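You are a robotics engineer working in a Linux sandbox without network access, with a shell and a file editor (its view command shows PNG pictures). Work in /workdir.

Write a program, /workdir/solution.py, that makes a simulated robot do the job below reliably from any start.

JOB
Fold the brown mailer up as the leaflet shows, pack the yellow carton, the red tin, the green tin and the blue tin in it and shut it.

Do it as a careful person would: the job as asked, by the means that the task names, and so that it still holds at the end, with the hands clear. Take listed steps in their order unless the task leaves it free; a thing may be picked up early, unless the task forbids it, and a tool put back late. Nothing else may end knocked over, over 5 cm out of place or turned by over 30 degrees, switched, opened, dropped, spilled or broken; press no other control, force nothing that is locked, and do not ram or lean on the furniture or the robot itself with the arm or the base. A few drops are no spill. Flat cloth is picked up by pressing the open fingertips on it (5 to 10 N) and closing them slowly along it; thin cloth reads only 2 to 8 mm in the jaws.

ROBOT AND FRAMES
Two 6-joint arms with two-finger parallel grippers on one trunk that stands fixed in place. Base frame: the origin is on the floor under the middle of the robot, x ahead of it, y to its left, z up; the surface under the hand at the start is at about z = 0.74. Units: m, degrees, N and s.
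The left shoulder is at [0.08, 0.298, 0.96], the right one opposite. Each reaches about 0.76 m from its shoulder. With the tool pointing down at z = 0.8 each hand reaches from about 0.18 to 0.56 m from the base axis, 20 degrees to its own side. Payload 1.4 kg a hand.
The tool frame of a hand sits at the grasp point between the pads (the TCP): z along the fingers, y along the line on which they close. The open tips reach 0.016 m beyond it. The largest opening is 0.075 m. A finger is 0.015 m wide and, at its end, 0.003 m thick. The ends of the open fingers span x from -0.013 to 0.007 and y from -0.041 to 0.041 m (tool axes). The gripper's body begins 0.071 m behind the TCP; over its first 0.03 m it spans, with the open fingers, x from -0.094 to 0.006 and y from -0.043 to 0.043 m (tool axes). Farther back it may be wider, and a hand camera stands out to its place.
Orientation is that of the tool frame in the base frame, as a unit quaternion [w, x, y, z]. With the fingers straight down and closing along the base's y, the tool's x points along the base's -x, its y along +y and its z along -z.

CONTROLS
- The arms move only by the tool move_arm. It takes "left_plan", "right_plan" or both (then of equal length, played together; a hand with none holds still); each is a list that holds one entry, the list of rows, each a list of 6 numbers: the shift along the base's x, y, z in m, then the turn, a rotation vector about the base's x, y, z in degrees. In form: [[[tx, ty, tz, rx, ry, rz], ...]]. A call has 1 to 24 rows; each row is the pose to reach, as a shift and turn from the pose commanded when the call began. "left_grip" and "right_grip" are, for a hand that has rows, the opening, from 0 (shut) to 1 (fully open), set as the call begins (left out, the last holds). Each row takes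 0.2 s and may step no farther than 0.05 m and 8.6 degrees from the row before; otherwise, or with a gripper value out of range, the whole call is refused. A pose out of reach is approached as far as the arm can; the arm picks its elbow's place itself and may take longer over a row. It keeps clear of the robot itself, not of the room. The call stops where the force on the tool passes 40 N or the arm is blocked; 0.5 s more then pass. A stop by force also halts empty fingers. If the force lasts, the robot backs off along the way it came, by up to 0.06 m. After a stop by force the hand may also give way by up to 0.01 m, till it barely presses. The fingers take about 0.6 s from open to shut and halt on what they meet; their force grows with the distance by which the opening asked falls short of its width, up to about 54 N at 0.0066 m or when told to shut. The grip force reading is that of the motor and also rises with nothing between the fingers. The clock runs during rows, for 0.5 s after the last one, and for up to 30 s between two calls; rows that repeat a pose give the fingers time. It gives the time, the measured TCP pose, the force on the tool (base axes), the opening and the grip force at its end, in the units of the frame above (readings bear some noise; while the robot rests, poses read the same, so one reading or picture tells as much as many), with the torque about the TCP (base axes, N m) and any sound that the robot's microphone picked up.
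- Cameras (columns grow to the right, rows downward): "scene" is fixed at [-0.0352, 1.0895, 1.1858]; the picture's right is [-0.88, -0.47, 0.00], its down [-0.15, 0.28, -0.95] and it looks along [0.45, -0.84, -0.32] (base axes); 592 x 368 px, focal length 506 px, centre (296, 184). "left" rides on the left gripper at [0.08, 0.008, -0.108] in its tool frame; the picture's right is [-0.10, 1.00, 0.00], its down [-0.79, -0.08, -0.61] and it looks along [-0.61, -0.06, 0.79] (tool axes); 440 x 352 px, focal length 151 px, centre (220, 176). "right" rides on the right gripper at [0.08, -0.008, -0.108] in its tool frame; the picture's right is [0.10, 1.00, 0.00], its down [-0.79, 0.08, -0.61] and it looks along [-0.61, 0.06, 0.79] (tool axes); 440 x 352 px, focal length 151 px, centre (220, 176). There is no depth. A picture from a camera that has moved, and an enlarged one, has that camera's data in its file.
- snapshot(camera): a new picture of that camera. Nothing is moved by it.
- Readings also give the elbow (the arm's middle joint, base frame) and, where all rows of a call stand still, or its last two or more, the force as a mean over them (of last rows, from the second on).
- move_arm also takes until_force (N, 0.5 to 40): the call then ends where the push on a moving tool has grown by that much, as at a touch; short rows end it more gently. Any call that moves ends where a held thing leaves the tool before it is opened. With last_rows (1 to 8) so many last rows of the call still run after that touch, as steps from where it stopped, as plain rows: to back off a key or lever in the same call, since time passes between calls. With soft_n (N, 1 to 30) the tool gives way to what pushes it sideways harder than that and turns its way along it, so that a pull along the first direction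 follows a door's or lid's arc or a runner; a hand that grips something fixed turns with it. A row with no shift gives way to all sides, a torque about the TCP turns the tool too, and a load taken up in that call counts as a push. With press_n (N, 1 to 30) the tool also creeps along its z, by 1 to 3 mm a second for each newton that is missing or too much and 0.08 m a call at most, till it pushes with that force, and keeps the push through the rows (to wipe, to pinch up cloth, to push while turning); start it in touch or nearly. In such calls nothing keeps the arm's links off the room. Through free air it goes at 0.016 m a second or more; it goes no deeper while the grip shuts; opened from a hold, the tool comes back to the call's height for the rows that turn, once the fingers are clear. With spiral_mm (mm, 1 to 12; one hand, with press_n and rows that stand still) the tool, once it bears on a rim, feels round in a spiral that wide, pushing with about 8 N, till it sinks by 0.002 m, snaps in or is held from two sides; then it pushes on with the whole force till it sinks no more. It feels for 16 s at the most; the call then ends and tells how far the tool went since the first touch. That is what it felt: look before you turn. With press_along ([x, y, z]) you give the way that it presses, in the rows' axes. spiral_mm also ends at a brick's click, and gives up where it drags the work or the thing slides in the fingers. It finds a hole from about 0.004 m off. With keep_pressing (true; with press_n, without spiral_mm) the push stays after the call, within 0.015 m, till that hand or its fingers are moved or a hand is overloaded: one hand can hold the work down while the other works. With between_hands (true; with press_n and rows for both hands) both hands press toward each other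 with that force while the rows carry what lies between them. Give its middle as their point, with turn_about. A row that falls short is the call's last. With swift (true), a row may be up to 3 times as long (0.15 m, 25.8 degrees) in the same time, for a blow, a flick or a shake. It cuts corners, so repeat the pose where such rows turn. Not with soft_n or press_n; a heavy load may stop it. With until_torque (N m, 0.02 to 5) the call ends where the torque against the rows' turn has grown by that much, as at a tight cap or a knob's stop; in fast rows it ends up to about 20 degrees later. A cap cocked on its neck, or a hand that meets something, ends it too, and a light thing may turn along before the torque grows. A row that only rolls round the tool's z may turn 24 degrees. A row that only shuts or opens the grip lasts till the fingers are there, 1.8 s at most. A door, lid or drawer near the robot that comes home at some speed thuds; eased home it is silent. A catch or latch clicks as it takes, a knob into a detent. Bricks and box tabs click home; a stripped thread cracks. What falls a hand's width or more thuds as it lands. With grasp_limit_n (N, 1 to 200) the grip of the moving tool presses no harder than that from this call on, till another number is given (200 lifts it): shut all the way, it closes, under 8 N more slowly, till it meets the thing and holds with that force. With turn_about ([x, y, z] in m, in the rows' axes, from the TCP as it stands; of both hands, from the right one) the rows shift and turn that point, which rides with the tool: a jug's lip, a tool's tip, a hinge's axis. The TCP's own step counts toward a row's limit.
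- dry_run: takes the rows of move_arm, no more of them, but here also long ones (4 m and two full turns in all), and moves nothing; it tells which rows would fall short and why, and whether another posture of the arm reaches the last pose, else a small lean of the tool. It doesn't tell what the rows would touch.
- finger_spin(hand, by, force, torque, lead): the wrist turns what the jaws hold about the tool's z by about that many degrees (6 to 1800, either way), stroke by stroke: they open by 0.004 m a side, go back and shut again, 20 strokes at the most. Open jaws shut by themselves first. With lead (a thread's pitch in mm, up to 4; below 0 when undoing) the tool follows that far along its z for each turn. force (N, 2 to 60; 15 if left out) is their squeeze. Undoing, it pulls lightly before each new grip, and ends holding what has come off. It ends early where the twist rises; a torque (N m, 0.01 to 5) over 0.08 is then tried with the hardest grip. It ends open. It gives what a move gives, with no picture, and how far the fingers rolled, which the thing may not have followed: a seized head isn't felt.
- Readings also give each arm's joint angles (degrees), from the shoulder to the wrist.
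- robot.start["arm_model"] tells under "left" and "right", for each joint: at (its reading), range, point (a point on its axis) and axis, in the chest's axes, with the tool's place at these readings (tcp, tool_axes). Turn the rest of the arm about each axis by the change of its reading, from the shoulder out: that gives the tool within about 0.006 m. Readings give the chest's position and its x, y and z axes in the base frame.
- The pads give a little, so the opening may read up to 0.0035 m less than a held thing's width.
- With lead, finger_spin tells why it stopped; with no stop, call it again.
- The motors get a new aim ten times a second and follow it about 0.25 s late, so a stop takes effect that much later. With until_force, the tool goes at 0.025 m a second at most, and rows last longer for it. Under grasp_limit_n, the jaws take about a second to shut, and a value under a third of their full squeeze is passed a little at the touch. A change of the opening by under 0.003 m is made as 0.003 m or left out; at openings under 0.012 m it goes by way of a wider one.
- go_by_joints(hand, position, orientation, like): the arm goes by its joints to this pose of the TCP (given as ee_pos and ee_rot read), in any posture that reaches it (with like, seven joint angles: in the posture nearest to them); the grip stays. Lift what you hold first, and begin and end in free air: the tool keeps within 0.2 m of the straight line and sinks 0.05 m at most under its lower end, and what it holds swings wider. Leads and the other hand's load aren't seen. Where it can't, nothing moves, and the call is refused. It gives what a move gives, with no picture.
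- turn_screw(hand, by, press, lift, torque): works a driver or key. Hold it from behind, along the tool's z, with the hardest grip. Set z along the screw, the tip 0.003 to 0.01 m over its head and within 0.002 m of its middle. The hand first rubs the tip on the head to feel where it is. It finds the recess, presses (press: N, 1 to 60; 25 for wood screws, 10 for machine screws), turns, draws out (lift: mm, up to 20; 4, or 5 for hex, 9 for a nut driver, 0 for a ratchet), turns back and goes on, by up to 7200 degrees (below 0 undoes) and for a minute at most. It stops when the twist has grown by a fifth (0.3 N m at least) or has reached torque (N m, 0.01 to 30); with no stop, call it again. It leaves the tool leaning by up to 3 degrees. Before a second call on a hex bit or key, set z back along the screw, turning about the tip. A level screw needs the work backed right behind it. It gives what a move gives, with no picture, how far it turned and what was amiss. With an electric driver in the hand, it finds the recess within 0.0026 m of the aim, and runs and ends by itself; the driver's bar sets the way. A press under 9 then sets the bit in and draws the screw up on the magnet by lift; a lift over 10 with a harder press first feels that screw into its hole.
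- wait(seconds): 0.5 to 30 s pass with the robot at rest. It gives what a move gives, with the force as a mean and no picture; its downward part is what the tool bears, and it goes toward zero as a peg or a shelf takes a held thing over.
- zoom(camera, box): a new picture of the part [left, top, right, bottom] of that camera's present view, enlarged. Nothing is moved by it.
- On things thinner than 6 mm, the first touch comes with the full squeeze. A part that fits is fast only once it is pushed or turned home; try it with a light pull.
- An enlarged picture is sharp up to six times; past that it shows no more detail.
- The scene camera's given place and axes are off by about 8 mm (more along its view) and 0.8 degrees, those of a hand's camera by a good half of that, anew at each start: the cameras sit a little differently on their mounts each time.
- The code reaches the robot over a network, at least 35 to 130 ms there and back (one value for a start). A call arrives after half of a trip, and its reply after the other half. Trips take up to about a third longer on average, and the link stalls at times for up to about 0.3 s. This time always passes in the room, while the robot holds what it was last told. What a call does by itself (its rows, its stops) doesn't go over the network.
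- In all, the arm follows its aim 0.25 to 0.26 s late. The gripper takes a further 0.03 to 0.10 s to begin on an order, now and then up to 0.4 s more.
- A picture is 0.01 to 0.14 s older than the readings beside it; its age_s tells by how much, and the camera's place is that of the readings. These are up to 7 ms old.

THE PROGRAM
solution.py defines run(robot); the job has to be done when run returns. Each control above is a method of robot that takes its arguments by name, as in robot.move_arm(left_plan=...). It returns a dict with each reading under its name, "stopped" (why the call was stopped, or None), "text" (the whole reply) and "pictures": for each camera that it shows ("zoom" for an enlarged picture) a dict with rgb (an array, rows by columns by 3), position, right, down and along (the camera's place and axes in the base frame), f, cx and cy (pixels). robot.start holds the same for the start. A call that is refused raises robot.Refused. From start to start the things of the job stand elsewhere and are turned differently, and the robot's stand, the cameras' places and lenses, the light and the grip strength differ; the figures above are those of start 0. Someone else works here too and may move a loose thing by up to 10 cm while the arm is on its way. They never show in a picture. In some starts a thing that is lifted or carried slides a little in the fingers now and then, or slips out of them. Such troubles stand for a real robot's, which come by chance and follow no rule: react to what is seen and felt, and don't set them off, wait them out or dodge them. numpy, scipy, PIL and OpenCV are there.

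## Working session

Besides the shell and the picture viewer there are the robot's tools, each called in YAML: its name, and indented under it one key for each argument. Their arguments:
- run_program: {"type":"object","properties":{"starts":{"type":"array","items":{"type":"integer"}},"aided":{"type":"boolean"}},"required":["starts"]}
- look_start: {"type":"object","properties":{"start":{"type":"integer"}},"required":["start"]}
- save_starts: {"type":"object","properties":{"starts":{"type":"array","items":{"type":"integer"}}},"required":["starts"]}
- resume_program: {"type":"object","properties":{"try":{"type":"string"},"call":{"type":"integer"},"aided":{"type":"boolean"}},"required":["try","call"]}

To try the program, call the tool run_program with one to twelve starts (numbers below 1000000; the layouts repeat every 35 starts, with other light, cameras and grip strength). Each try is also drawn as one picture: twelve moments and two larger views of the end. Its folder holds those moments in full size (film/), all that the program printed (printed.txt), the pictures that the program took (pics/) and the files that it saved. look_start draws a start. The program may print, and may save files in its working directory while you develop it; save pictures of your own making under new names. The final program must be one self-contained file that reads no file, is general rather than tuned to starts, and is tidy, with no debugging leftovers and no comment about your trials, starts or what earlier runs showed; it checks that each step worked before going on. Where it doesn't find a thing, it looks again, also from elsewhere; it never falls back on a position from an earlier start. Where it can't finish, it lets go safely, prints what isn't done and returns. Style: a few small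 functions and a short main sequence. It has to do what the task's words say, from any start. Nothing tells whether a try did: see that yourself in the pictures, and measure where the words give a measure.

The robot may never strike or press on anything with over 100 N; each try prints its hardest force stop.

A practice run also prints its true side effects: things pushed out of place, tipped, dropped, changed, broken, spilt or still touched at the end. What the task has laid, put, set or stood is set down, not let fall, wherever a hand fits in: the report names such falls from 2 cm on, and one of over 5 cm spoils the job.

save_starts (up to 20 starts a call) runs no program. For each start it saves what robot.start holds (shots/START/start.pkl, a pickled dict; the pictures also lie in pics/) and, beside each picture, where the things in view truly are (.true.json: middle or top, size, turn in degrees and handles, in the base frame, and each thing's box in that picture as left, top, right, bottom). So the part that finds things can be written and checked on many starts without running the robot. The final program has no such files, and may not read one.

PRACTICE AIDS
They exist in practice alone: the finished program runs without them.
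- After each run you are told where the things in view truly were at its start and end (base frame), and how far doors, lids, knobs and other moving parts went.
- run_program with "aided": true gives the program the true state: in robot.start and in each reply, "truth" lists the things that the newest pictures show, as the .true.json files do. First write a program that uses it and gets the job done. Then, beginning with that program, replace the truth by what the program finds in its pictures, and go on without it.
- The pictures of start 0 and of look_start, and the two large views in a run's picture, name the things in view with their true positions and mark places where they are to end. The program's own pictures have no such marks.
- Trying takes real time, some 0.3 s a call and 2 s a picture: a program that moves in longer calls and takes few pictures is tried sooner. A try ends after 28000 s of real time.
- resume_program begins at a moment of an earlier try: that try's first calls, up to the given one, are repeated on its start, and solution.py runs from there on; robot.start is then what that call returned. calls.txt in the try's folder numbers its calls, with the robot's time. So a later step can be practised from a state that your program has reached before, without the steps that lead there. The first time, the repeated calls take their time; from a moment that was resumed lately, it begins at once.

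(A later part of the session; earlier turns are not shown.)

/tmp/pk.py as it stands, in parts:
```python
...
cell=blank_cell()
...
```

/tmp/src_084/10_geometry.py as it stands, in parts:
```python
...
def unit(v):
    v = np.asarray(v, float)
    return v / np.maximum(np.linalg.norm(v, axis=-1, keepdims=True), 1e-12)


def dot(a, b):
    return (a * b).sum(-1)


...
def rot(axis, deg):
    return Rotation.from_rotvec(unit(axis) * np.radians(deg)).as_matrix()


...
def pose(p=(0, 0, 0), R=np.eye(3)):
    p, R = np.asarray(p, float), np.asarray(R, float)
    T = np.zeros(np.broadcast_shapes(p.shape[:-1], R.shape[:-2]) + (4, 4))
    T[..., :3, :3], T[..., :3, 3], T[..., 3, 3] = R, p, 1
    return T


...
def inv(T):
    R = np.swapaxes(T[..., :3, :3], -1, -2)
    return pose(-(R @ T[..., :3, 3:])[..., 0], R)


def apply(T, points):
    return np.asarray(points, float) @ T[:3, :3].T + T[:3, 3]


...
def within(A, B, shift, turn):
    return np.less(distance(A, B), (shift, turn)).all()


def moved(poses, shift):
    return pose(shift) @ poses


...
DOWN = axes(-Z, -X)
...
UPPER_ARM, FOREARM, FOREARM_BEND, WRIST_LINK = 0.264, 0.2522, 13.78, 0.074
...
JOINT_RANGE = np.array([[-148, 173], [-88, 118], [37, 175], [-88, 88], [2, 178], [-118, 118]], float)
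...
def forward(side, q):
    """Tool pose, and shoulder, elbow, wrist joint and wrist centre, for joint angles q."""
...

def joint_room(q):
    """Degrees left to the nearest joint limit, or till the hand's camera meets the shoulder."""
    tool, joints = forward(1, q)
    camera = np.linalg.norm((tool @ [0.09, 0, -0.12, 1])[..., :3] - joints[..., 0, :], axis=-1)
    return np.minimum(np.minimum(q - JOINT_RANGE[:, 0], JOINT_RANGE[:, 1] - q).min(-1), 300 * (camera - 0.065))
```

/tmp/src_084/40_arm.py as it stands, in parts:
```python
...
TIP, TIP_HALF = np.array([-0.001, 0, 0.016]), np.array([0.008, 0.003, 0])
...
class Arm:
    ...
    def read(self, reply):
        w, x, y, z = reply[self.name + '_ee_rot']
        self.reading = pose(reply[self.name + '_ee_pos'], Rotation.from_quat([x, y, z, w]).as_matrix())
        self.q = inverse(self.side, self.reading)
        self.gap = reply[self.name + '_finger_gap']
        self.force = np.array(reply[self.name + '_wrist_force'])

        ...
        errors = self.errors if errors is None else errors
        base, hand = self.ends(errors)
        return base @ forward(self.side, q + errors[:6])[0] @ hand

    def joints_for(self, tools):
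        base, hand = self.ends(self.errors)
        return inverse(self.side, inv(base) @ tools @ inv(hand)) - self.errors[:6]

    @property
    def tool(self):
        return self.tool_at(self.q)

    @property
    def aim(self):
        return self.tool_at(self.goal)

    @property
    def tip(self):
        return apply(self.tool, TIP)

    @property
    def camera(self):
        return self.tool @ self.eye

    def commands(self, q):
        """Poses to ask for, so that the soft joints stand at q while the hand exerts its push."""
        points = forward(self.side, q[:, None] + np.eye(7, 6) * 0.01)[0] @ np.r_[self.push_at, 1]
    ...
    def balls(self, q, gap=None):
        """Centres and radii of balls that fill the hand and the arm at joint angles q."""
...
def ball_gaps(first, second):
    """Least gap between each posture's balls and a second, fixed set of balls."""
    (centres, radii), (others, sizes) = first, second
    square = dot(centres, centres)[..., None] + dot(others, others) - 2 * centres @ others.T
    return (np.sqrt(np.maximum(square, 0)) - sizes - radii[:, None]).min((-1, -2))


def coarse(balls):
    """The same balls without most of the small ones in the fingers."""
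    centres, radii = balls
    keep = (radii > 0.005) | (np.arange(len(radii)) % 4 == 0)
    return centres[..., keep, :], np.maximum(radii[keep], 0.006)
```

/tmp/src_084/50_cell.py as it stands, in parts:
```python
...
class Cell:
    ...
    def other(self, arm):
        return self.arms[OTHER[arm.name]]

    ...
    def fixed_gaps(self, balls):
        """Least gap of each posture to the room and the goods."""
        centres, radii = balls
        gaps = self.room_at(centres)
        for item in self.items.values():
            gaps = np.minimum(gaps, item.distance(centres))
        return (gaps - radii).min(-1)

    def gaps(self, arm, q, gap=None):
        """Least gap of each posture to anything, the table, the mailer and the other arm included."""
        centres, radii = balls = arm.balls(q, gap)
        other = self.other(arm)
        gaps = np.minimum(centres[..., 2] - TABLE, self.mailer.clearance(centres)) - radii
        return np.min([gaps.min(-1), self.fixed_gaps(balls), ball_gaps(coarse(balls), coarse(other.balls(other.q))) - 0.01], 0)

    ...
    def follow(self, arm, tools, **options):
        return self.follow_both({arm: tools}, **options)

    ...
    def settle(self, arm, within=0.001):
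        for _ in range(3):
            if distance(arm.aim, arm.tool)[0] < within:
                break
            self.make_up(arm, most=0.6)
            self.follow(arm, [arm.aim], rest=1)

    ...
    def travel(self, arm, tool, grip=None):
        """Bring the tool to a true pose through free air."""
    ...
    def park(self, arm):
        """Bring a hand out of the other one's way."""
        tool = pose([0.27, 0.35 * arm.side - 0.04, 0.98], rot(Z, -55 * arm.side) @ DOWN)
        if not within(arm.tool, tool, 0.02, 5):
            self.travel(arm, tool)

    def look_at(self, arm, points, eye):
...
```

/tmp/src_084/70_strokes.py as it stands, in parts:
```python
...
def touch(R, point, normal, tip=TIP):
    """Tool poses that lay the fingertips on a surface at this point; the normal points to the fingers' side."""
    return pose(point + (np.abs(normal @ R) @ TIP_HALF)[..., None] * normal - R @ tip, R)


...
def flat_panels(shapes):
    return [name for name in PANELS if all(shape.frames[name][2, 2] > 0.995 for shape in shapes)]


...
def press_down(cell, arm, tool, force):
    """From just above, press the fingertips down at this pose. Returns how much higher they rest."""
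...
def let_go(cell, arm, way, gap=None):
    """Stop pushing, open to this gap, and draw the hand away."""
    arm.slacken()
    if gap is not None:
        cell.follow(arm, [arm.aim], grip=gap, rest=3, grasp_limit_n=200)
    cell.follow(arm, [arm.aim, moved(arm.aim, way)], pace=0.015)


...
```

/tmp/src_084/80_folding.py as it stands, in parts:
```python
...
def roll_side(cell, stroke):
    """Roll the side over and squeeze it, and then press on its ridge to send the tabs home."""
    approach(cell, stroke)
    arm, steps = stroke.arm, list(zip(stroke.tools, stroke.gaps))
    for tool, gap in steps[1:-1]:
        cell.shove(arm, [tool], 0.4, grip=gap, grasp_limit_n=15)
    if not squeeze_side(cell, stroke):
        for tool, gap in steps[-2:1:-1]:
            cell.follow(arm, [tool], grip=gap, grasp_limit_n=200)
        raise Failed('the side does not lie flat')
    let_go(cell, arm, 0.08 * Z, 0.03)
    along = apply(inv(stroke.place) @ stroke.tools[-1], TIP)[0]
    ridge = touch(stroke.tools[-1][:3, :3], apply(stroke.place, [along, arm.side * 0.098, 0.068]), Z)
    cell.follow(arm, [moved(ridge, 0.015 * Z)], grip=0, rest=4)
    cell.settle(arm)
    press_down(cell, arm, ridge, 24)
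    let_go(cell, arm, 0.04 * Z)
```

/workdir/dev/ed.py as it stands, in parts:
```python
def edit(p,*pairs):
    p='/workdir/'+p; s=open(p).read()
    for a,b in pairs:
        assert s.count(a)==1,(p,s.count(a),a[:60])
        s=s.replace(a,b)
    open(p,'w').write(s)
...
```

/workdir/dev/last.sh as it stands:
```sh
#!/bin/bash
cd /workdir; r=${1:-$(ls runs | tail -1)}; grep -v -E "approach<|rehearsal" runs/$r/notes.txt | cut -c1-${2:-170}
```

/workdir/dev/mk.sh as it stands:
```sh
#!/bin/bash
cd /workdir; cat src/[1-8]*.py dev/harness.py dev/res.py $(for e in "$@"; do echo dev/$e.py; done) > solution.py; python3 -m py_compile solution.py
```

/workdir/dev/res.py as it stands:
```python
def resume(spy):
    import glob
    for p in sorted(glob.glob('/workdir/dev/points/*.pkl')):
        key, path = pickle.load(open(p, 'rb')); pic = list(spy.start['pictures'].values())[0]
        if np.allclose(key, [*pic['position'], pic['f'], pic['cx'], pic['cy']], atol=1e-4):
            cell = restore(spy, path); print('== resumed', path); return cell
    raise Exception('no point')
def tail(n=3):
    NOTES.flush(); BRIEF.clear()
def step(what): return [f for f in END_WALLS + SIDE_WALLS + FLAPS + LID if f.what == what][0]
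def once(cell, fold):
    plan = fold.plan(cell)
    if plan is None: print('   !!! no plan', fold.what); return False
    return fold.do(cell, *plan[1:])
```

```bash
cd /workdir && cat src/75_goods.py; dev/last.sh 084_start7 170 | grep -v peek | sed -n 76,110p
```

```text
# ---------------------------------------------------------------- moving the goods

PAD = np.array([-0.001, 0, 0.008])
LOOKOUTS = np.array([(0.4, 0.33, 0), (0.36, 0.55, 0), (0.55, 0.25, 0), (0.3, 0.1, 0)]) + TABLE * Z
PACKED = {'yellow carton': (-0.008, -0.058), 'red tin': (0.02, 0.025), 'green tin': (-0.027, 0.055), 'blue tin': (-0.027, -0.004)}


def ring(middle, radius):
    return middle + radius * np.c_[COMPASS, np.zeros(len(COMPASS))]


def locate(cell, names, first=None):
    """Find items in a hand's picture; failing that, look from other places."""
    arms, missing = sorted(cell.arms.values(), key=lambda arm: arm is not first), list(names)
    for arm, lookout in [(arm, None) for arm in arms] + [(arm, at) for at in LOOKOUTS for arm in arms]:
        if lookout is not None:
            cell.park(cell.other(arm))
            cell.look_at(arm, ring(lookout * [1, arm.side, 1], 0.2), lookout * [0.7, arm.side, 1] + 0.36 * Z)
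        view = cell.view(arm)
        missing = [name for name in missing if not cell.spot(arm, view, name)]
        if not missing:
            return
    raise Failed(f'the {missing[0]} is nowhere to be seen')


def grasp_ways(cell, arm, item, hold, places, gap, rolls, start=None):
    """The best way down to the item at one of these places (pairs of cost and pose), however it may be turned there."""
    spins, ways = pose(R=[rot(Z, spin) for spin in range(0, 360, 15 if item.round else 180)]), []
    for roll, (cost, place) in itertools.product(rolls, places):
        tools = place @ spins @ turn_about(-np.sign(roll) * item.size[1] / 2 * Y, X, roll) @ hold
        swings = np.abs(arm.joints_for(tools) - arm.joints_for(tools if start is None else start)).max(1)
        ways += [(cost + abs(roll) / 4 + max(swing - 60, 0) / 60, [moved(tool, rise * Z) for rise in (0.075, 0.04, 0)])
                 for tool, swing in zip(tools, swings)]
    return rank(cell, arm, ways, [cell.mailer] * 3, gap, ignored=flat_panels([cell.mailer]))


def plan_move(cell, name, targets):
    """The strokes that take an item and that put it at one of the targets; both None where there is no way."""
    item, plans = cell.items.pop(name), []
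    for pitch, cost in {0: 0, -12: 0.2, -24: 0.5, -33: 1, -42: 1.5, 12: 1, 24: 2}.items():
        R = rot(Y, pitch) @ DOWN
        hold = pose((0.014 + abs(pitch) / 18000) * Z - R @ PAD, R)
        for arm in cell.arms.values():
            if not plans or max(plan[0] for plan in plans) < 23.5 - cost:
                plans += [(take.score + put.score - cost, take, put)
                          for take in grasp_ways(cell, arm, item, hold, [(0, item.place)], item.size[1] + 0.02, (0, -10, 10))
                          for put in grasp_ways(cell, arm, item, hold, targets, item.size[1], (0, -7, 7, -14, 14), take.tools[0])]
    cell.items[name] = item
    return max(plans, key=lambda plan: plan[0], default=[None] * 3)[1:]


def nudge_ways(cell, name):
    """Ways to slide an item toward the middle of a hand's reach, with the shut fingertips on its top."""
    item, strokes = cell.items.pop(name), []
    foot, shifts = item.place[:3, 3], ring(0, 0.06)[::2]
    room = [other.distance(foot + shifts) for other in cell.items.values()] + [cell.mailer.clearance(foot + shifts), cell.room_at(foot + shifts)]
    for arm in cell.arms.values():
        costs = 100 * np.linalg.norm((foot + shifts - [0.38, 0.3 * arm.side, TABLE]) * [1, 0.5, 1], axis=1) + 200 * np.maximum(0.045 - np.min(room, 0), 0)
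        ways = []
        for i, pitch, heading, cost in choices(dict(enumerate(costs)), near(-12, 12, 4, 0.3), near(0, 20, 3, 0)):
            tool = touch(rot(Z, heading) @ rot(Y, pitch) @ DOWN, foot + item.size * Z, Z)
            ways.append((cost, [moved(tool, shift) for shift in (0.035 * Z, 0 * Z, shifts[i], shifts[i] + 0.035 * Z)]))
        strokes += rank(cell, arm, ways, [cell.mailer] * 4)
    cell.items[name] = item
    return strokes


def nudge(cell, name):
    """Slide an item that no grasp reaches a little nearer."""
    stroke, planned = max(nudge_ways(cell, name), key=lambda way: way.score, default=None), cell.items[name].place
    if stroke is None:
        raise Failed(f'the {name} is out of reach')
    cell.park(cell.other(stroke.arm))
    cell.travel(stroke.arm, stroke.tools[0], 0)
    locate(cell, [name], stroke.arm)
    if within(planned, cell.items[name].place, 0.008, 181) and within(stroke.arm.tool, stroke.tools[0], 0.02, 10):
        cell.follow(stroke.arm, [moved(stroke.tools[1], 0.008 * Z)], rest=1)
        cell.settle(stroke.arm)
        stroke.arm.push = -5 * Z
        cell.follow(stroke.arm, stroke.tools[1:2], pace=0.004, rest=1)
        cell.follow(stroke.arm, stroke.tools[2:3], pace=0.005, rest=1)
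        let_go(cell, stroke.arm, 0.04 * Z)
        locate(cell, [name], stroke.arm)


def lower(cell, arm, tool):
    """Come straight down to a pose. Tells whether the hand got there."""
    try:
        cell.follow(arm, [moved(tool, 0.026 * Z)], pace=0.012, rest=1)
        cell.settle(arm)
        if not cell.follow(arm, [moved(tool, 0.006 * Z)], pace=0.006, rest=1) or distance(arm.tool, arm.aim)[0] > 0.007:
            return False
        cell.make_up(arm, most=0.5)
        return cell.follow(arm, [tool], pace=0.004, rest=1)
    except Failed:
        return False


def take_item(cell, name, targets):
    """Grasp an item where it now lies and lift it. Returns the stroke that puts it down, or None if that failed."""
    take, put = plan_move(cell, name, targets)
    if take is None:
        return nudge(cell, name)
    arm, planned = take.arm, cell.items[name]
    cell.park(cell.other(arm))
    cell.travel(arm, take.tools[0], planned.size[1] + 0.022)
    cell.follow(arm, take.tools[1:2], pace=0.012, rest=1)
    locate(cell, [name], arm)
    item = cell.items[name]
    turn = 0 if item.round else (offset(planned.place, item.place)[5] + 90) % 180 - 90
    if distance(planned.place, item.place)[0] > 0.012 or abs(turn) > 10 or not within(arm.tool, take.tools[1], 0.02, 10):
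        return None
    tool = pose(item.place[:3, 3], rot(Z, turn)) @ moved(take.tools[2], -planned.place[:3, 3])
    cell.follow(arm, [moved(tool, 0.04 * Z)])
    if lower(cell, arm, tool):
        cell.follow(arm, [tool], grip=0, rest=5, grasp_limit_n=20)
        if holds(arm, item):
            del cell.items[name]
            arm.load = np.array([[*apply(inv(tool) @ item.place, item.size * [x, 0, 0.5]), 0.022] for x in (-0.25, 0.25)])
            cell.follow(arm, [moved(tool, 0.06 * Z)], pace=0.012)
            return put
    release(cell, arm, item)
    return None


def holds(arm, item):
    return abs(arm.gap - item.size[1] + 0.001) < 0.004


def release(cell, arm, item):
    cell.follow(arm, [arm.aim], grip=item.size[1] + 0.007, rest=3, grasp_limit_n=200)
    arm.load = np.zeros((0, 4))
    cell.follow(arm, [moved(arm.aim, 0.075 * Z)], pace=0.012)


def back_off(cell):
    """Set down what a hand holds, and take the hands back from whatever they are at."""
    for arm in cell.arms.values():
        if len(arm.load):
            lower(cell, arm, moved(arm.tool, (TABLE + 0.008 - arm.tip[2]) * Z))
            arm.load = np.zeros((0, 4))
        if cell.gaps(arm, arm.q[None])[0] < 0.02:
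            withdraw(cell, arm)


def move_item(cell, name, targets, arrived):
    """Bring an item to one of the targets, till it is seen at a point that counts as arrived."""
    for _ in range(8):
        item = cell.items[name]
        try:
            put = take_item(cell, name, targets)
            if put is None:
                continue
            cell.travel(put.arm, put.tools[0])
            if holds(put.arm, item):
                lower(cell, put.arm, moved(put.tools[2], -0.001 * Z))
            release(cell, put.arm, item)
            cell.look_at(put.arm, ring(apply(put.tools[2], PAD), 0.036), put.tools[2][:3, 3] + [-0.04, 0, 0.22])
            locate(cell, [name], put.arm)
        except Failed:
            back_off(cell)
            locate(cell, [name])
        if arrived(cell.items[name].place[:3, 3]):
            return
    raise Failed(f'the {name} could not be put in its place')


def clear_away(cell, shapes):
    """Set aside the goods that the mailer would meet as it goes through these shapes. Tells whether there were any."""
    def in_the_way(points, margin):
        room = np.array([shape.clearance(points) for shape in shapes])
        return (room.min(0) < np.minimum(room[0] - 0.004, margin - 0.02)) | (room[-1] < margin)

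    names = [name for name, item in cell.items.items() if in_the_way(item.place[:3, 3], 0.08)]
    for name in names:
        spots = np.array([(x, y, TABLE) for x in np.arange(0.26, 0.52, 0.04) for y in np.arange(-0.64, 0.62, 0.04)])
        room = [cell.items[other].distance(spots) for other in cell.items.keys() - {name}] + [shapes[0].clearance(spots), cell.room_at(spots)]
        spots = spots[cell.borne(spots, 0.05) & (np.min(room, 0) > 0.07) & ~in_the_way(spots, 0.1) & (np.abs(spots[:, 1] + 0.08) > 0.41)]
        costs = 10 * np.linalg.norm(spots - cell.items[name].place[:3, 3], axis=1) + 10 * np.abs(spots[:, 0] - 0.36)
        move_item(cell, name, [(costs[i] - costs.min(), on_table(*spots[i, :2], yaw)) for i in np.argsort(costs)[:4]
                               for yaw in ((0,) if cell.items[name].round else (0, 45, 90, 135))], lambda point: not in_the_way(point, 0.08))
    return bool(names)


def inside(mailer, point):
    return PANELS['base'].beyond(apply(inv(mailer.place), point)) < -0.015


def spots_inside(cell, name):
    """Free places for an item in the box, as near as may be to the one that leaves room for the others."""
    steps, (length, width, _) = np.arange(-40, 41) * 0.003, GOODS[name]
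    spots = np.array(sorted(itertools.product(steps, steps, [CARD]), key=np.linalg.norm)) + [*PACKED[name], 0]
    ends = spots + np.array([1, -1])[:, None, None] * (length - width) / 2 * X
    room = [other.distance(apply(cell.mailer.place, ends)) for other in cell.items.values() if other.name != name]
    spots = spots[((np.min(room, 0) > width / 2 + 0.002) & (np.abs(ends) < [0.034, 0.062, 1]).all(-1)).all(0)][:30:6]
    if not len(spots):
        raise Failed(f'there is no room in the box for the {name}')
    return [(1200 * np.linalg.norm(spot - spots[0]), cell.mailer.place @ pose(spot)) for spot in spots]


def not_packed(cell):
    """The goods that neither hand sees in the box."""
    missing, middle = list(GOODS), cell.mailer.place[:3, 3]
    for arm in sorted(cell.arms.values(), key=lambda arm: np.linalg.norm(arm.tip - middle)):
        if missing:
            cell.park(cell.other(arm))
            cell.look_at(arm, ring(middle, 0.06), middle + [-0.03, 0.03 * arm.side, 0.25])
            view = cell.view(arm)
            found = {name: find_item(view, name) for name in missing}
            missing = [name for name, (item, miss) in found.items() if miss > 0.025 or not inside(cell.mailer, item.place[:3, 3])]
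    return missing
== 912 straighten the left wing left 8/12  (real 1306, waited 867)
   [943] inspect<do [392.4 -71.4  16.2] err [2.4 3.6 1.2] n795 s0.004 LBE=82(86) LW=-5(-3) RW=-3(-2)
== 943 draw the end walls upright right 12  (real 1348, waited 908)
   [964] inspect<do [392.8 -71.6  16.3] err [0.8 3.4 0.3] n880 s0.003 front=90 back=84 LBE=82(86) LW=-5(-3) RW=-7(-2)
== 964 bring [390. -70.   1.]  (real 1391, waited 938)
   [996] inspect<bring [389.3 -65.9   3.2] err [1.3 4.1 1.2] n877 s0.002 LBE=82(86)
== 996 raise the left side left 6/0  (real 1431, waited 972)
   [1045] inspect<do [390.3 -66.5   3.2] err [1.3 3.5 1.2] n732 s0.003 LBE=82(87) LW=-4(-3) LO=51(51) LT=41(38) LI=17(22) RW=-3(-2)
== 1045 roll over the left side left -1/5  (real 1481, waited 1019)
   [1087] after roll_side: [389. -70.   2. 741.   0.] LT=76 LFE=90 LI=104 LO=90 RFE=91 front=85 RBE=88 back=85 LBE=90
   SOUND 1092 heard: click, click press_down<roll_side<do
   [1096] after roll_side: [389. -70.   2. 741.   0.] LT=91 RFE=91 front=86 RBE=88 back=88 LFE=90 LI=88 LO=90 LW=-3
   [1103] inspect<do [387.6 -67.8   2.7] err [1.6 3.2 0.7] n952 s0.004 front=86 back=88 LFE=90(90) LBE=90(90) LW=-3(-3) LO=88(90) LT=90(91) LI=90(88) RW=-2(-2)
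== 1103 turn in the right back ear right 9/7  (real 1539, waited 1075)
   [1134] inspect<do [387.  -66.5   2.8] err [1.  3.5 0.8] n825 s0.004 LW=-4(-3) RFE=85(91) RBE=91(92) RW=-4(-2)
== 1134 turn in the right front ear right 9/6  (real 1578, waited 1112)
   [1165] inspect<do [387.3 -66.4   2.7] err [1.3 3.6 0.7] n841 s0.003 LW=-4(-3) RFE=86 RW=-4(-2)
== 1165 raise the right side right 6/6  (real 1620, waited 1151)
   [1213] inspect<do [387.2 -65.6   2.5] err [1.2 4.4 0.5] n792 s0.006 LW=-4(-3) RFE=85(91) RW=-5(-2) RO=49(49) RT=49(53) RI=24(20)
== 1213 roll over the right side right -1/4  (real 1676, waited 1205)
   [1230] take<do [388.2 -66.2   2.4] err [1.2 3.8 1.4] n470 s0.004 RFE=85(91)
   SOUND 1260 heard: click, click squeeze_side<roll_side<do
   [1264] after roll_side: [387. -70.   2. 741.   0.] RT=82 front=90 RFE=90 LFE=90 RI=97 RO=90 LI=88 LT=91 LO=90 RBE=90
   [1273] after roll_side: [387. -70.   1. 741.   0.] front=90 RT=93 LFE=90 LI=88 LT=91 RFE=90 LO=90 RI=87 RO=90 RW=-2
   [1281] inspect<do [389.1 -66.9   2.4] err [2.1 3.1 1.4] n971 s0.004 LW=-5(-3) RFE=90 RBE=90 RW=-3(-2) RO=92 RT=76(93) RI=90
== 1281 move yellow carton [ 384.2 -599.6   45.1] -> [ 383.6 -125.2    2.4]  (real 1757, waited 1284)
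   plan right 12 7 [ 0.3  0.3 -0.9] [ 0.4 -0.2 -0.9]
   [1286] located yellow carton [ 383.6 -598.8   44.7] err [13.6  4.2] z 0.751 tilt 0
   [1306] located yellow carton [ 382.9 -122.5    2.8] err [2.9 4.5] z 0.754 tilt 0
== 1306 move red tin [338.6 359.4  -4.3] -> [408.  -41.1   2.4]  (real 1784, waited 1310)
   plan left 12 12 [ 0.5  0.4 -0.7] [ 0.7  0.  -0.7]
   [1312] located red tin [340.3 360.3   0.2] err [-7.7  6.3] z 0.750 tilt 0
   [1332] located red tin [407.7 -39.4   2.7] err [1.7 6.6] z 0.753 tilt 0
== 1332 move green tin [417.7 440.    1.2] -> [359.8 -13.1   2.4]  (real 1811, waited 1336)
   plan left 12 6 [ 0.2  0.  -1. ] [ 0.2  0.1 -1. ]
```

```bash
cd /workdir && cat > /tmp/e.py <<'E'
exec(open('dev/ed.py').read())
edit('src/10_geometry.py',
('''def joint_room(q):
    """Degrees left to the nearest joint limit, or till the hand's camera meets the shoulder."""
    tool, joints = forward(1, q)
    camera = np.linalg.norm((tool @ [0.09, 0, -0.12, 1])[..., :3] - joints[..., 0, :], axis=-1)
    return np.minimum(np.minimum(q - JOINT_RANGE[:, 0], JOINT_RANGE[:, 1] - q).min(-1), 300 * (camera - 0.065))
''','''def camera_room(q):
    """The gap between the hand's camera and the upper arm."""
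    tool, joints = forward(1, q)
    camera, upper = (tool @ [0.09, 0, -0.12, 1])[..., :3] - joints[..., 0, :], unit(joints[..., 1, :] - joints[..., 0, :])
    return np.linalg.norm(camera - upper * np.clip(dot(camera, upper), 0, UPPER_ARM)[..., None], axis=-1) - 0.065


def joint_room(q):
    """Degrees left to the nearest joint limit, or till the hand's camera meets the arm."""
    return np.minimum(np.minimum(q - JOINT_RANGE[:, 0], JOINT_RANGE[:, 1] - q).min(-1), 300 * camera_room(q))
'''))
edit('src/50_cell.py',
('''        return np.min([gaps.min(-1), self.fixed_gaps(balls), ball_gaps(coarse(balls), coarse(other.balls(other.q))) - 0.01], 0)''',
'''        return np.min([gaps.min(-1), self.fixed_gaps(balls), 2 * camera_room(q),
                       ball_gaps(coarse(balls), coarse(other.balls(other.q))) - 0.01], 0)'''),
('''        tool = pose([0.27, 0.35 * arm.side - 0.04, 0.98], rot(Z, -55 * arm.side) @ DOWN)
        if not within(arm.tool, tool, 0.02, 5):
            self.travel(arm, tool)
''','''        if not within(arm.tool, arm.parked, 0.02, 5):
            self.travel(arm, arm.parked)
'''))
edit('src/40_arm.py',
('''    @property
    def camera(self):
        return self.tool @ self.eye
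''','''    @property
    def camera(self):
        return self.tool @ self.eye

    @property
    def parked(self):
        return pose([0.27, 0.35 * self.side - 0.04, 0.98], rot(Z, -55 * self.side) @ DOWN)

    def parked_balls(self):
        return coarse(self.balls(self.joints_for(self.parked)))
'''))
edit('src/75_goods.py',
('''gap, ignored=flat_panels([cell.mailer]))''','''gap, ignored=flat_panels([cell.mailer]), beside=cell.other(arm).parked_balls())'''),
('''ways, [cell.mailer] * 4)''','''ways, [cell.mailer] * 4, beside=cell.other(arm).parked_balls())'''))
edit('src/80_folding.py',
('''    along = apply(inv(stroke.place) @ stroke.tools[-1], TIP)[0]
    ridge = touch(stroke.tools[-1][:3, :3], apply(stroke.place, [along, arm.side * 0.098, 0.068]), Z)
    cell.follow(arm, [moved(ridge, 0.015 * Z)], grip=0, rest=4)
    cell.settle(arm)
    press_down(cell, arm, ridge, 24)
    let_go(cell, arm, 0.04 * Z)
''','''    along = apply(inv(stroke.place) @ stroke.tools[-1], TIP)[0]
    for across in (0.098, 0.095):
        ridge = touch(stroke.tools[-1][:3, :3], apply(stroke.place, [along, arm.side * across, 0.068]), Z)
        cell.follow(arm, [moved(ridge, 0.015 * Z)], grip=0, rest=4)
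        cell.settle(arm)
        press_down(cell, arm, ridge, 24)
        let_go(cell, arm, 0.02 * Z)
'''))
E
python3 /tmp/e.py && cat dev/full.py dev/peeky.py dev/pk.py; sed -n 120,200p dev/harness.py
```

```text
def experiment(spy):
    main(spy)
def experiment(spy):
    main(spy)
@wrap(Cell, 'shove')
def _(old, self, *a, **k):
    old(self, *a, **k); who = callers(1, 3)
    if who in PEEK: peek(self, 'peek ' + who)
@wrap(Cell, 'follow')
def _(old, self, *a, **k):
    r = old(self, *a, **k); who = sys._getframe(2).f_code.co_name
    if who in PEEK_FOLLOW: peek(self, f'peek {who} gap {a[0].gap * 1000:.1f}')
    return r
@wrap(None, 'let_go')
def _(old, cell, *a, **k):
    old(cell, *a, **k)
    if callers(1, 3) == 'roll_side': peek(cell, 'after roll_side')
PEEK, PEEK_FOLLOW = ('raise_side', 'roll_side', 'shut_lid'), ('squeeze_side',)
    mark(cell, f'bring {xyyaw(goal)}'); return old(cell, goal)
@wrap(None, 'rehearse')
def _(old, cell, folds, place):
    n = old(cell, folds, place)
    if n < len(folds): print('   rehearsal', xyyaw(place), 'fails at', folds[n].what)
    return n
@wrap(None, 'move_item')
def _(old, cell, name, targets, arrived):
    mark(cell, f'move {name} {xyyaw(cell.items[name].place)} -> {xyyaw(targets[0][1]) if targets else None}'); return old(cell, name, targets, arrived)
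@wrap(None, 'back_off')
def _(old, cell):
    print('   !!! back_off', cell.robot.n, repr(sys.exc_info()[1])); return old(cell)
@wrap(None, 'not_packed')
def _(old, cell):
    m = old(cell); print('   !!! not packed' if m else '   all packed', m); return m
@wrap(None, 'plan_move')
def _(old, cell, name, targets):
    take, put = old(cell, name, targets); print(*((f'   plan {take.arm.name} {take.score:.0f} {put.score:.0f}', take.tools[0][:3, 2], put.tools[0][:3, 2]) if take else ['   !!! no plan'])); return take, put
@wrap(None, 'locate')
def _(old, cell, names, first=None):
    n = cell.robot.n; old(cell, names, first); t = {x['name']: x for x in recent_truth(cell.robot.n - n)}
    print(f'   [{cell.robot.n}] located', *[f'{k} {xyyaw(cell.items[k].place)}' + (f' err {(cell.items[k].place[:2, 3] - t[k]["centre"][:2]) * 1000} z {t[k]["centre"][2]:.3f} tilt {t[k].get("tilt")}' if k in t else '') for k in names])
@wrap(None, 'lower')
def _(old, cell, arm, tool):
    ok = old(cell, arm, tool)
    if not ok: print('   !!! lower failed', cell.robot.n, offset(arm.tool, tool)[:3] * 1000)
    return ok
@wrap(None, 'learn_arms')
def _(old, cell):
    ok = old(cell); print('   learnt', ok, cell.robot.n, xyyaw(cell.mailer.place), *[f'\n     {a.errors} {(a.eye - a.mount)[:3, 3] * 1000}' for a in cell.arms.values()]); return ok
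@wrap(None, 'eye_by_fingertips')
def _(old, cell, arm):
    e = old(cell, arm); print('   eye', arm.name, cell.robot.n, None if e is None else (e - arm.mount[:3, 3]) * 1000); return e
@wrap(None, 'calibrate')
def _(old, cell):
    old(cell); mark(cell, f'calibrated leaflet {xyyaw(cell.leaflet)} table {np.array(cell.table) * 1000}')
main = run
def run(robot):
    spy = Spy(robot)
    try:
        experiment(spy)
    except Exception:
        print(traceback.format_exc(limit=-6))
    finally:
        print(f'== end {spy.n} real {time.time() - T0:.0f} waited {spy.waited:.0f} cpu {time.process_time():.0f}')
        say(*BRIEF[-8:], f'end {spy.n} real {time.time() - T0:.0f} cpu {time.process_time():.0f}', sep='\n')
        pickle.dump(LOG, open('log.pkl', 'wb'))
```

```bash
cd /workdir && grep -E "^(24[6-9]|25[0-6]|27[0-9]|28[0-3]) " runs/084_start5/trace.txt | cut -c1-150; echo; grep -E "^(48[7-9]|49[0-7]) " runs/084_start7/trace.txt | cut -c1-150;  echo; grep -E "^(16[7-9]|17[0-6]) " runs/084_start7/trace.txt | cut -c1-150; for s in 2 3 5 7 8 12; do dev/last.sh 084_start$s 150 | grep -A1 "== .* pry up" | grep -v "^--" | paste - - | sed 's/(real.*inspect<do//; s/\[.*s0\.[0-9]*//' | cut -c1-130; done
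```

```text
246 r n4 tip[ 205.4 -114.1   14.9] miss[-0.4  1.4  0.8] F[ 0.5 -0.9  1.2] gap 74.6 lead[0. 0. 0. 0. 0. 0.] approach<pry_up<do
247 r n2 tip[ 206.  -115.9   14.6] miss[-1.  -0.3  0.5] F[-0.1  0.4  2. ] gap 74.6 lead[-0.1  0.3 -0.2  0.1  0.2 -0. ] settle<approach<pry_up
248 r n2 tip[ 206.2 -115.9   13.2] miss[-0.9 -0.4 -0.9] F[-3.6  1.   2.4] gap 74.6 lead[-0.1  0.5 -0.5  0.2  0.2 -0. ] settle<approach<pry_up
249 r n2 tip[ 207.4 -113.8   14.5] miss[1.3 0.4 0.4] F[-2.7 -1.1  0.7] gap 74.6 lead[-0.   0.4 -0.6  0.4  0.1 -0. ] settle<approach<pry_up
250 r n4 tip[ 205.1 -115.4    5.5] miss[-1.3  0.6  0.5] F[-1.7  0.2  5. ] gap 74.6 lead[-0.   0.4 -0.6  0.4  0.1 -0. ] press_down<pry_up<do
251 r n2 tip[ 204.8 -115.9    5.1] miss[-1.8  0.4 -0.9] F[-4.5 -1.2  6. ] gap 74.6 lead[-0.   0.4 -0.6  0.4  0.1 -0. ] press_down<pry_up<do
252 r n2 tip[ 204.3 -116.8    3.8] miss[-2.7  0.1 -1.2] F[-7.1 -1.  15.7] gap 74.2 lead[-0.   0.4 -0.6  0.4  0.1 -0. ] press_down<pry_up<do
253 r n2 tip[ 203.4 -117.3    2.5] miss[-3.8  0.4 -2.5] F[-3.9  0.7 25. ] gap 74.2 lead[-0.   0.4 -0.6  0.4  0.1 -0. ] press_down<pry_up<do
254 r n2 tip[ 201.8 -120.5    2. ] miss[-3.3 -1.3 -0.7] F[-2.4  1.5 21.9] gap 74.2 lead[0. 0. 0. 0. 0. 0.] pry_up<do<attempt
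255 r n6 tip[ 208.4 -115.6    5.9] miss[0. 0. 0.] F[-1.6 -0.3  2.2] gap 67.7 lead[0. 0. 0. 0. 0. 0.] pry_up<do<attempt
256 r n4 tip[ 208.3 -116.4    5.9] miss[-0.5 -0.5  0. ] F[-1.7  0.9  3.1] gap 74.6 lead[0. 0. 0. 0. 0. 0.] let_go<withdraw<do
270 r n2 tip[ 207.1 -114.8   14.3] miss[ 0.5 -0.2  0.2] F[ 1.2 -0.1  0.6] gap 74.6 lead[-0.  -0.1  0.2 -0.1  0.1  0. ] settle<approach<pry_up
271 r n4 tip[ 205.6 -116.1    5.4] miss[-1.4 -0.1  0.4] F[-5.3 -0.2  7.3] gap 74.6 lead[-0.  -0.1  0.2 -0.1  0.1  0. ] press_down<pry_up<do
272 r n2 tip[ 205.4 -116.8    4.7] miss[-2.  -0.6 -1.3] F[-3.7  0.  10.1] gap 74.6 lead[-0.  -0.1  0.2 -0.1  0.1  0. ] press_down<pry_up<do
273 r n2 tip[ 205.2 -117.7    3.6] miss[-2.7 -1.1 -1.1] F[-7.   0.9 18.9] gap 74.6 lead[-0.  -0.1  0.2 -0.1  0.1  0. ] press_down<pry_up<do
274 r n2 tip[ 203.8 -118.     2.8] miss[-4.  -0.4 -1.9] F[-4.6  0.2 25.6] gap 74.6 lead[-0.  -0.1  0.2 -0.1  0.1  0. ] press_down<pry_up<do
275 r n2 tip[ 202.9 -120.2    1.1] miss[-1.9 -1.1 -1.6] F[-4.2  0.6 25.3] gap 74.6 lead[0. 0. 0. 0. 0. 0.] pry_up<do<attempt
276 r n6 tip[ 203.1 -119.6    1.4] miss[-1.5 -0.7 -1.4] F[-4.4 -0.3 25.8] gap 67.3 lead[0. 0. 0. 0. 0. 0.] pry_up<do<attempt
277 r n3 tip[ 201.8 -118.9    6.6] miss[-0.9  0.9 -1.1] F[-3.  -1.7 25.1] gap 66.7 lead[0. 0. 0. 0. 0. 0.] pry_up<do<attempt
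278 r n3 tip[ 204.2 -117.9   14.5] miss[ 0.5 -0.9  0.6] F[-1.6  1.7 24.3] gap 59.1 lead[0. 0. 0. 0. 0. 0.] pry_up<do<attempt
279 r n3 tip[ 204.7 -116.9   18.7] miss[-0.  -2.1  1.1] F[-0.7  0.8 22.3] gap 52.1 lead[0. 0. 0. 0. 0. 0.] pry_up<do<attempt
280 r n3 tip[ 204.7 -113.    22.2] miss[ 0.8 -1.   2.4] F[-2.3  1.9 22.9] gap 51.8 lead[0. 0. 0. 0. 0. 0.] pry_up<do<attempt
281 r n5 tip[ 204.  -122.1   13.8] miss[-2.  -3.3  2.4] F[-1.6  3.3 26.4] gap 51.8 lead[0. 0. 0. 0. 0. 0.] pry_up<do<attempt
282 r n4 tip[ 206.8 -128.6   22.2] miss[-2.  -6.2  5.9] F[1.9 1.8 7.8] gap 74.2 lead[0. 0. 0. 0. 0. 0.] pry_up<do<attempt
283 r n4 tip[ 184.4 -112.7   50.3] miss[ 1.   1.  -1.6] F[ 5.9  1.5 -1.6] gap 74.6 lead[0. 0. 0. 0. 0. 0.] let_go<pry_up<do

487 r n2 tip[   0.1 -205.6   12. ] miss[ 0.1  0.5 -1.2] F[ 1.8 -0.3 -2.1] gap 75.1 lead[-0.3  0.1 -0.6 -0.1 -1.   0.2] settle<approach<pry_up
488 r n2 tip[   0.6 -206.5   13. ] miss[ 0.5 -0.4 -0.2] F[ 3.5 -0.6 -2.8] gap 75.1 lead[-0.4 -0.1 -0.6  0.2 -1.   0.1] settle<approach<pry_up
489 r n4 tip[  -2.6 -205.9    4.9] miss[-2.4  0.1  0.8] F[-5.8  2.9  9.6] gap 74.9 lead[-0.4 -0.1 -0.6  0.2 -1.   0.1] press_down<pry_up<do
490 r n2 tip[  -2.8 -205.7    4.8] miss[-2.6  0.3 -0.2] F[-3.1  1.8  7.3] gap 74.9 lead[-0.4 -0.1 -0.6  0.2 -1.   0.1] press_down<pry_up<do
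491 r n2 tip[  -3.5 -206.2    3.9] miss[-3.4 -0.1 -0.8] F[ 0.1  0.8 14.8] gap 74.9 lead[-0.4 -0.1 -0.6  0.2 -1.   0.1] press_down<pry_up<do
492 r n2 tip[  -5.2 -205.8    2.5] miss[-4.9  0.3 -2.2] F[-3.1  1.4 26.7] gap 74.9 lead[-0.4 -0.1 -0.6  0.2 -1.   0.1] press_down<pry_up<do
493 r n2 tip[  -8.9 -204.6   -0.1] miss[-3.6  1.3 -2.5] F[-1.6 -0.1 26.9] gap 74.9 lead[0. 0. 0. 0. 0. 0.] pry_up<do<attempt
494 r n6 tip[  -8.8 -204.1   -0.9] miss[-3.5  1.7 -3.4] F[-1.7  0.2 26. ] gap 70.4 lead[0. 0. 0. 0. 0. 0.] pry_up<do<attempt
495 r n3 tip[  -9.8 -202.7    5.1] miss[-1.1  1.  -0.7] F[-4.  -0.9 38.3] gap 70.0 lead[0. 0. 0. 0. 0. 0.] pry_up<do<attempt
496 r n3 tip[  -2.3 -204.6   14. ] miss[0. 0. 0.] F[-6.8  1.7 18.3] gap 67.9 lead[0. 0. 0. 0. 0. 0.] pry_up<do<attempt
497 r n4 tip[  -1.8 -207.3   15. ] miss[ 0.6 -2.6  1. ] F[-5.9  1.3 20.3] gap 74.5 lead[0. 0. 0. 0. 0. 0.] let_go<withdraw<do

167 r n2 tip[ 205.5 -115.3   12.5] miss[-1.   0.4 -0.5] F[-3.6  0.5  1.6] gap 74.9 lead[ 0.2  0.1  0.1 -0.4  0.3  0.1] settle<approach<pry_up
168 r n2 tip[ 207.5 -114.3   13.1] miss[ 1.1  0.  -0. ] F[ 1.8 -0.2  0.4] gap 74.9 lead[ 0.3  0.1  0.2 -0.7  0.6  0.2] settle<approach<pry_up
169 r n2 tip[ 208.3 -114.4   13.5] miss[ 1.6 -0.7  0.3] F[-3.3  0.9  0.3] gap 74.9 lead[ 0.   0.   0.1 -0.3  0.2  0.1] settle<approach<pry_up
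170 r n4 tip[ 204.3 -117.3    5. ] miss[-3.1 -0.1  0.9] F[-3.2  1.9  7.8] gap 74.7 lead[ 0.   0.   0.1 -0.3  0.2  0.1] press_down<pry_up<do
171 r n2 tip[ 203.5 -116.8    4.3] miss[-3.3  0.8 -0.8] F[-1.6  0.4 11.3] gap 74.5 lead[ 0.   0.   0.1 -0.3  0.2  0.1] press_down<pry_up<do
172 r n2 tip[ 202.7 -116.9    3.2] miss[-4.   1.1 -1. ] F[-0.6  0.2 17.9] gap 74.7 lead[ 0.   0.   0.1 -0.3  0.2  0.1] press_down<pry_up<do
173 r n2 tip[ 201.5 -117.9    1.6] miss[-5.5  1.2 -2.6] F[-2.8  0.8 26.5] gap 74.7 lead[ 0.   0.   0.1 -0.3  0.2  0.1] press_down<pry_up<do
174 r n2 tip[ 199.8 -120.7    0.6] miss[-3.1 -0.9 -1. ] F[ 0.1  0.8 24.7] gap 74.7 lead[0. 0. 0. 0. 0. 0.] pry_up<do<attempt
175 r n6 tip[ 204.3 -117.7    4.1] miss[0. 0. 0.] F[ 0.5 -0.2  8.6] gap 70.4 lead[0. 0. 0. 0. 0. 0.] pry_up<do<attempt
176 r n4 tip[ 204.5 -118.4    4.3] miss[-0.3 -0.5  0.2] F[-4.   1.1  5.9] gap 74.9 lead[0. 0. 0. 0. 0. 0.] let_go<withdraw<do
== 242 pry up the right wing right 4    RW=13(14)
== 268 pry up the front right 11    front=5 RW=13(14)
== 293 pry up the front right 10    front=17(20) RW=13(14)
== 516 pry up the left inner left 7    LW=-1(0) LI=11(15) RW=-2(-2)
== 541 pry up the right inner right 7    LW=-0(0) LI=11(15) RW=-1(-2) RI=13(14)
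== 190 pry up the right wing right 4    RW=13(14)
== 217 pry up the front right 11    front=5 RW=13(14)
== 242 pry up the front right 10    front=20(22) RW=13(14)
== 468 pry up the left inner left 7    LW=-1(0) LI=15(20) RW=-3(-3)
== 493 pry up the right inner right 7    LW=-1(0) RW=-3(-3) RI=20(20)
== 240 pry up the right wing right 4  (real 196, waited 164)	   STOP 255 stopped in row 1 (right hand): the force on the tool pass
== 262 pry up the right wing right 3    RW=13(14)
== 289 pry up the front right 11    front=16 RW=13(14)
== 523 pry up the left inner left 7    LW=-2(0) LI=11(15) RW=-1(-2)
== 549 pry up the right inner right 7    LW=-1(0) RW=-1(-2) RI=12(13)
== 160 pry up the right wing right 6  (real 154, waited 127)	   STOP 175 stopped in row 1 (right hand): the force on the tool pass
== 183 pry up the right wing right 6    RW=14(15)
== 209 pry up the front right 11    front=13(17) RW=14(15)
== 450 pry up the left inner right 7    LW=-1(0) LI=12 RW=-1(-2)
== 479 pry up the right inner right 6  (real 677, waited 454)	   STOP 496 stopped in row 3 (right hand): the force on the tool pas
== 504 pry up the right inner right 4    LW=-1(0) LI=10(15) RW=-1(-2) RI=12(13)
== 232 pry up the right wing right 6    RW=12(14)
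== 261 pry up the front right 11    front=16(18) RW=12(14)
== 486 pry up the left inner right 7    LW=-1(0) LI=17(19) RW=-1(-1)
== 513 pry up the right inner right 7    LW=-0(0) RW=-1(-1) RI=17(17)
== 235 pry up the right wing right 4    RW=13(14)
== 262 pry up the front right 11    front=4 RW=13(14)
== 287 pry up the front right 8    front=17 RW=12(14)
== 541 pry up the left inner left 7    LW=0(0) LI=16(18) RW=-0(-2)
== 566 pry up the right inner right 7    LW=-1(0) RW=-1(-2) RI=20(20)
```

```bash
cd /workdir && dev/mk.sh full && (V=1 timeout 500 python3 dev/smoke.py 0 | tail -5); df -h /workdir | tail -1; du -sh runs
```

```text
0 766 calls 97 s: bring[ 390. -100.  -42.], put 12, put 12, purw r4, puf r11, fufw l6/9, ll r12/7, fubw r12/5, srw r10/5, bring[390. -70.   1.], puli l5, puri r5, tilbe l7/5, tilfe l9/4, tirbe r5/7, tirfe r9/2, dewu r12, rls l-3/1, rols l-3/1, tirbe r9/4, tirfe r8/1, rrs r-3/2, rors r-3/4, put 8, put 8, put 3, put 0, bring[390. -70.   1.], flw l11/5, frw r12/5, ft l10/2, bring[360. -30. -40.], sl r10
/dev/vda        252G  6.4G   75G   8% /
5.0G	runs
```

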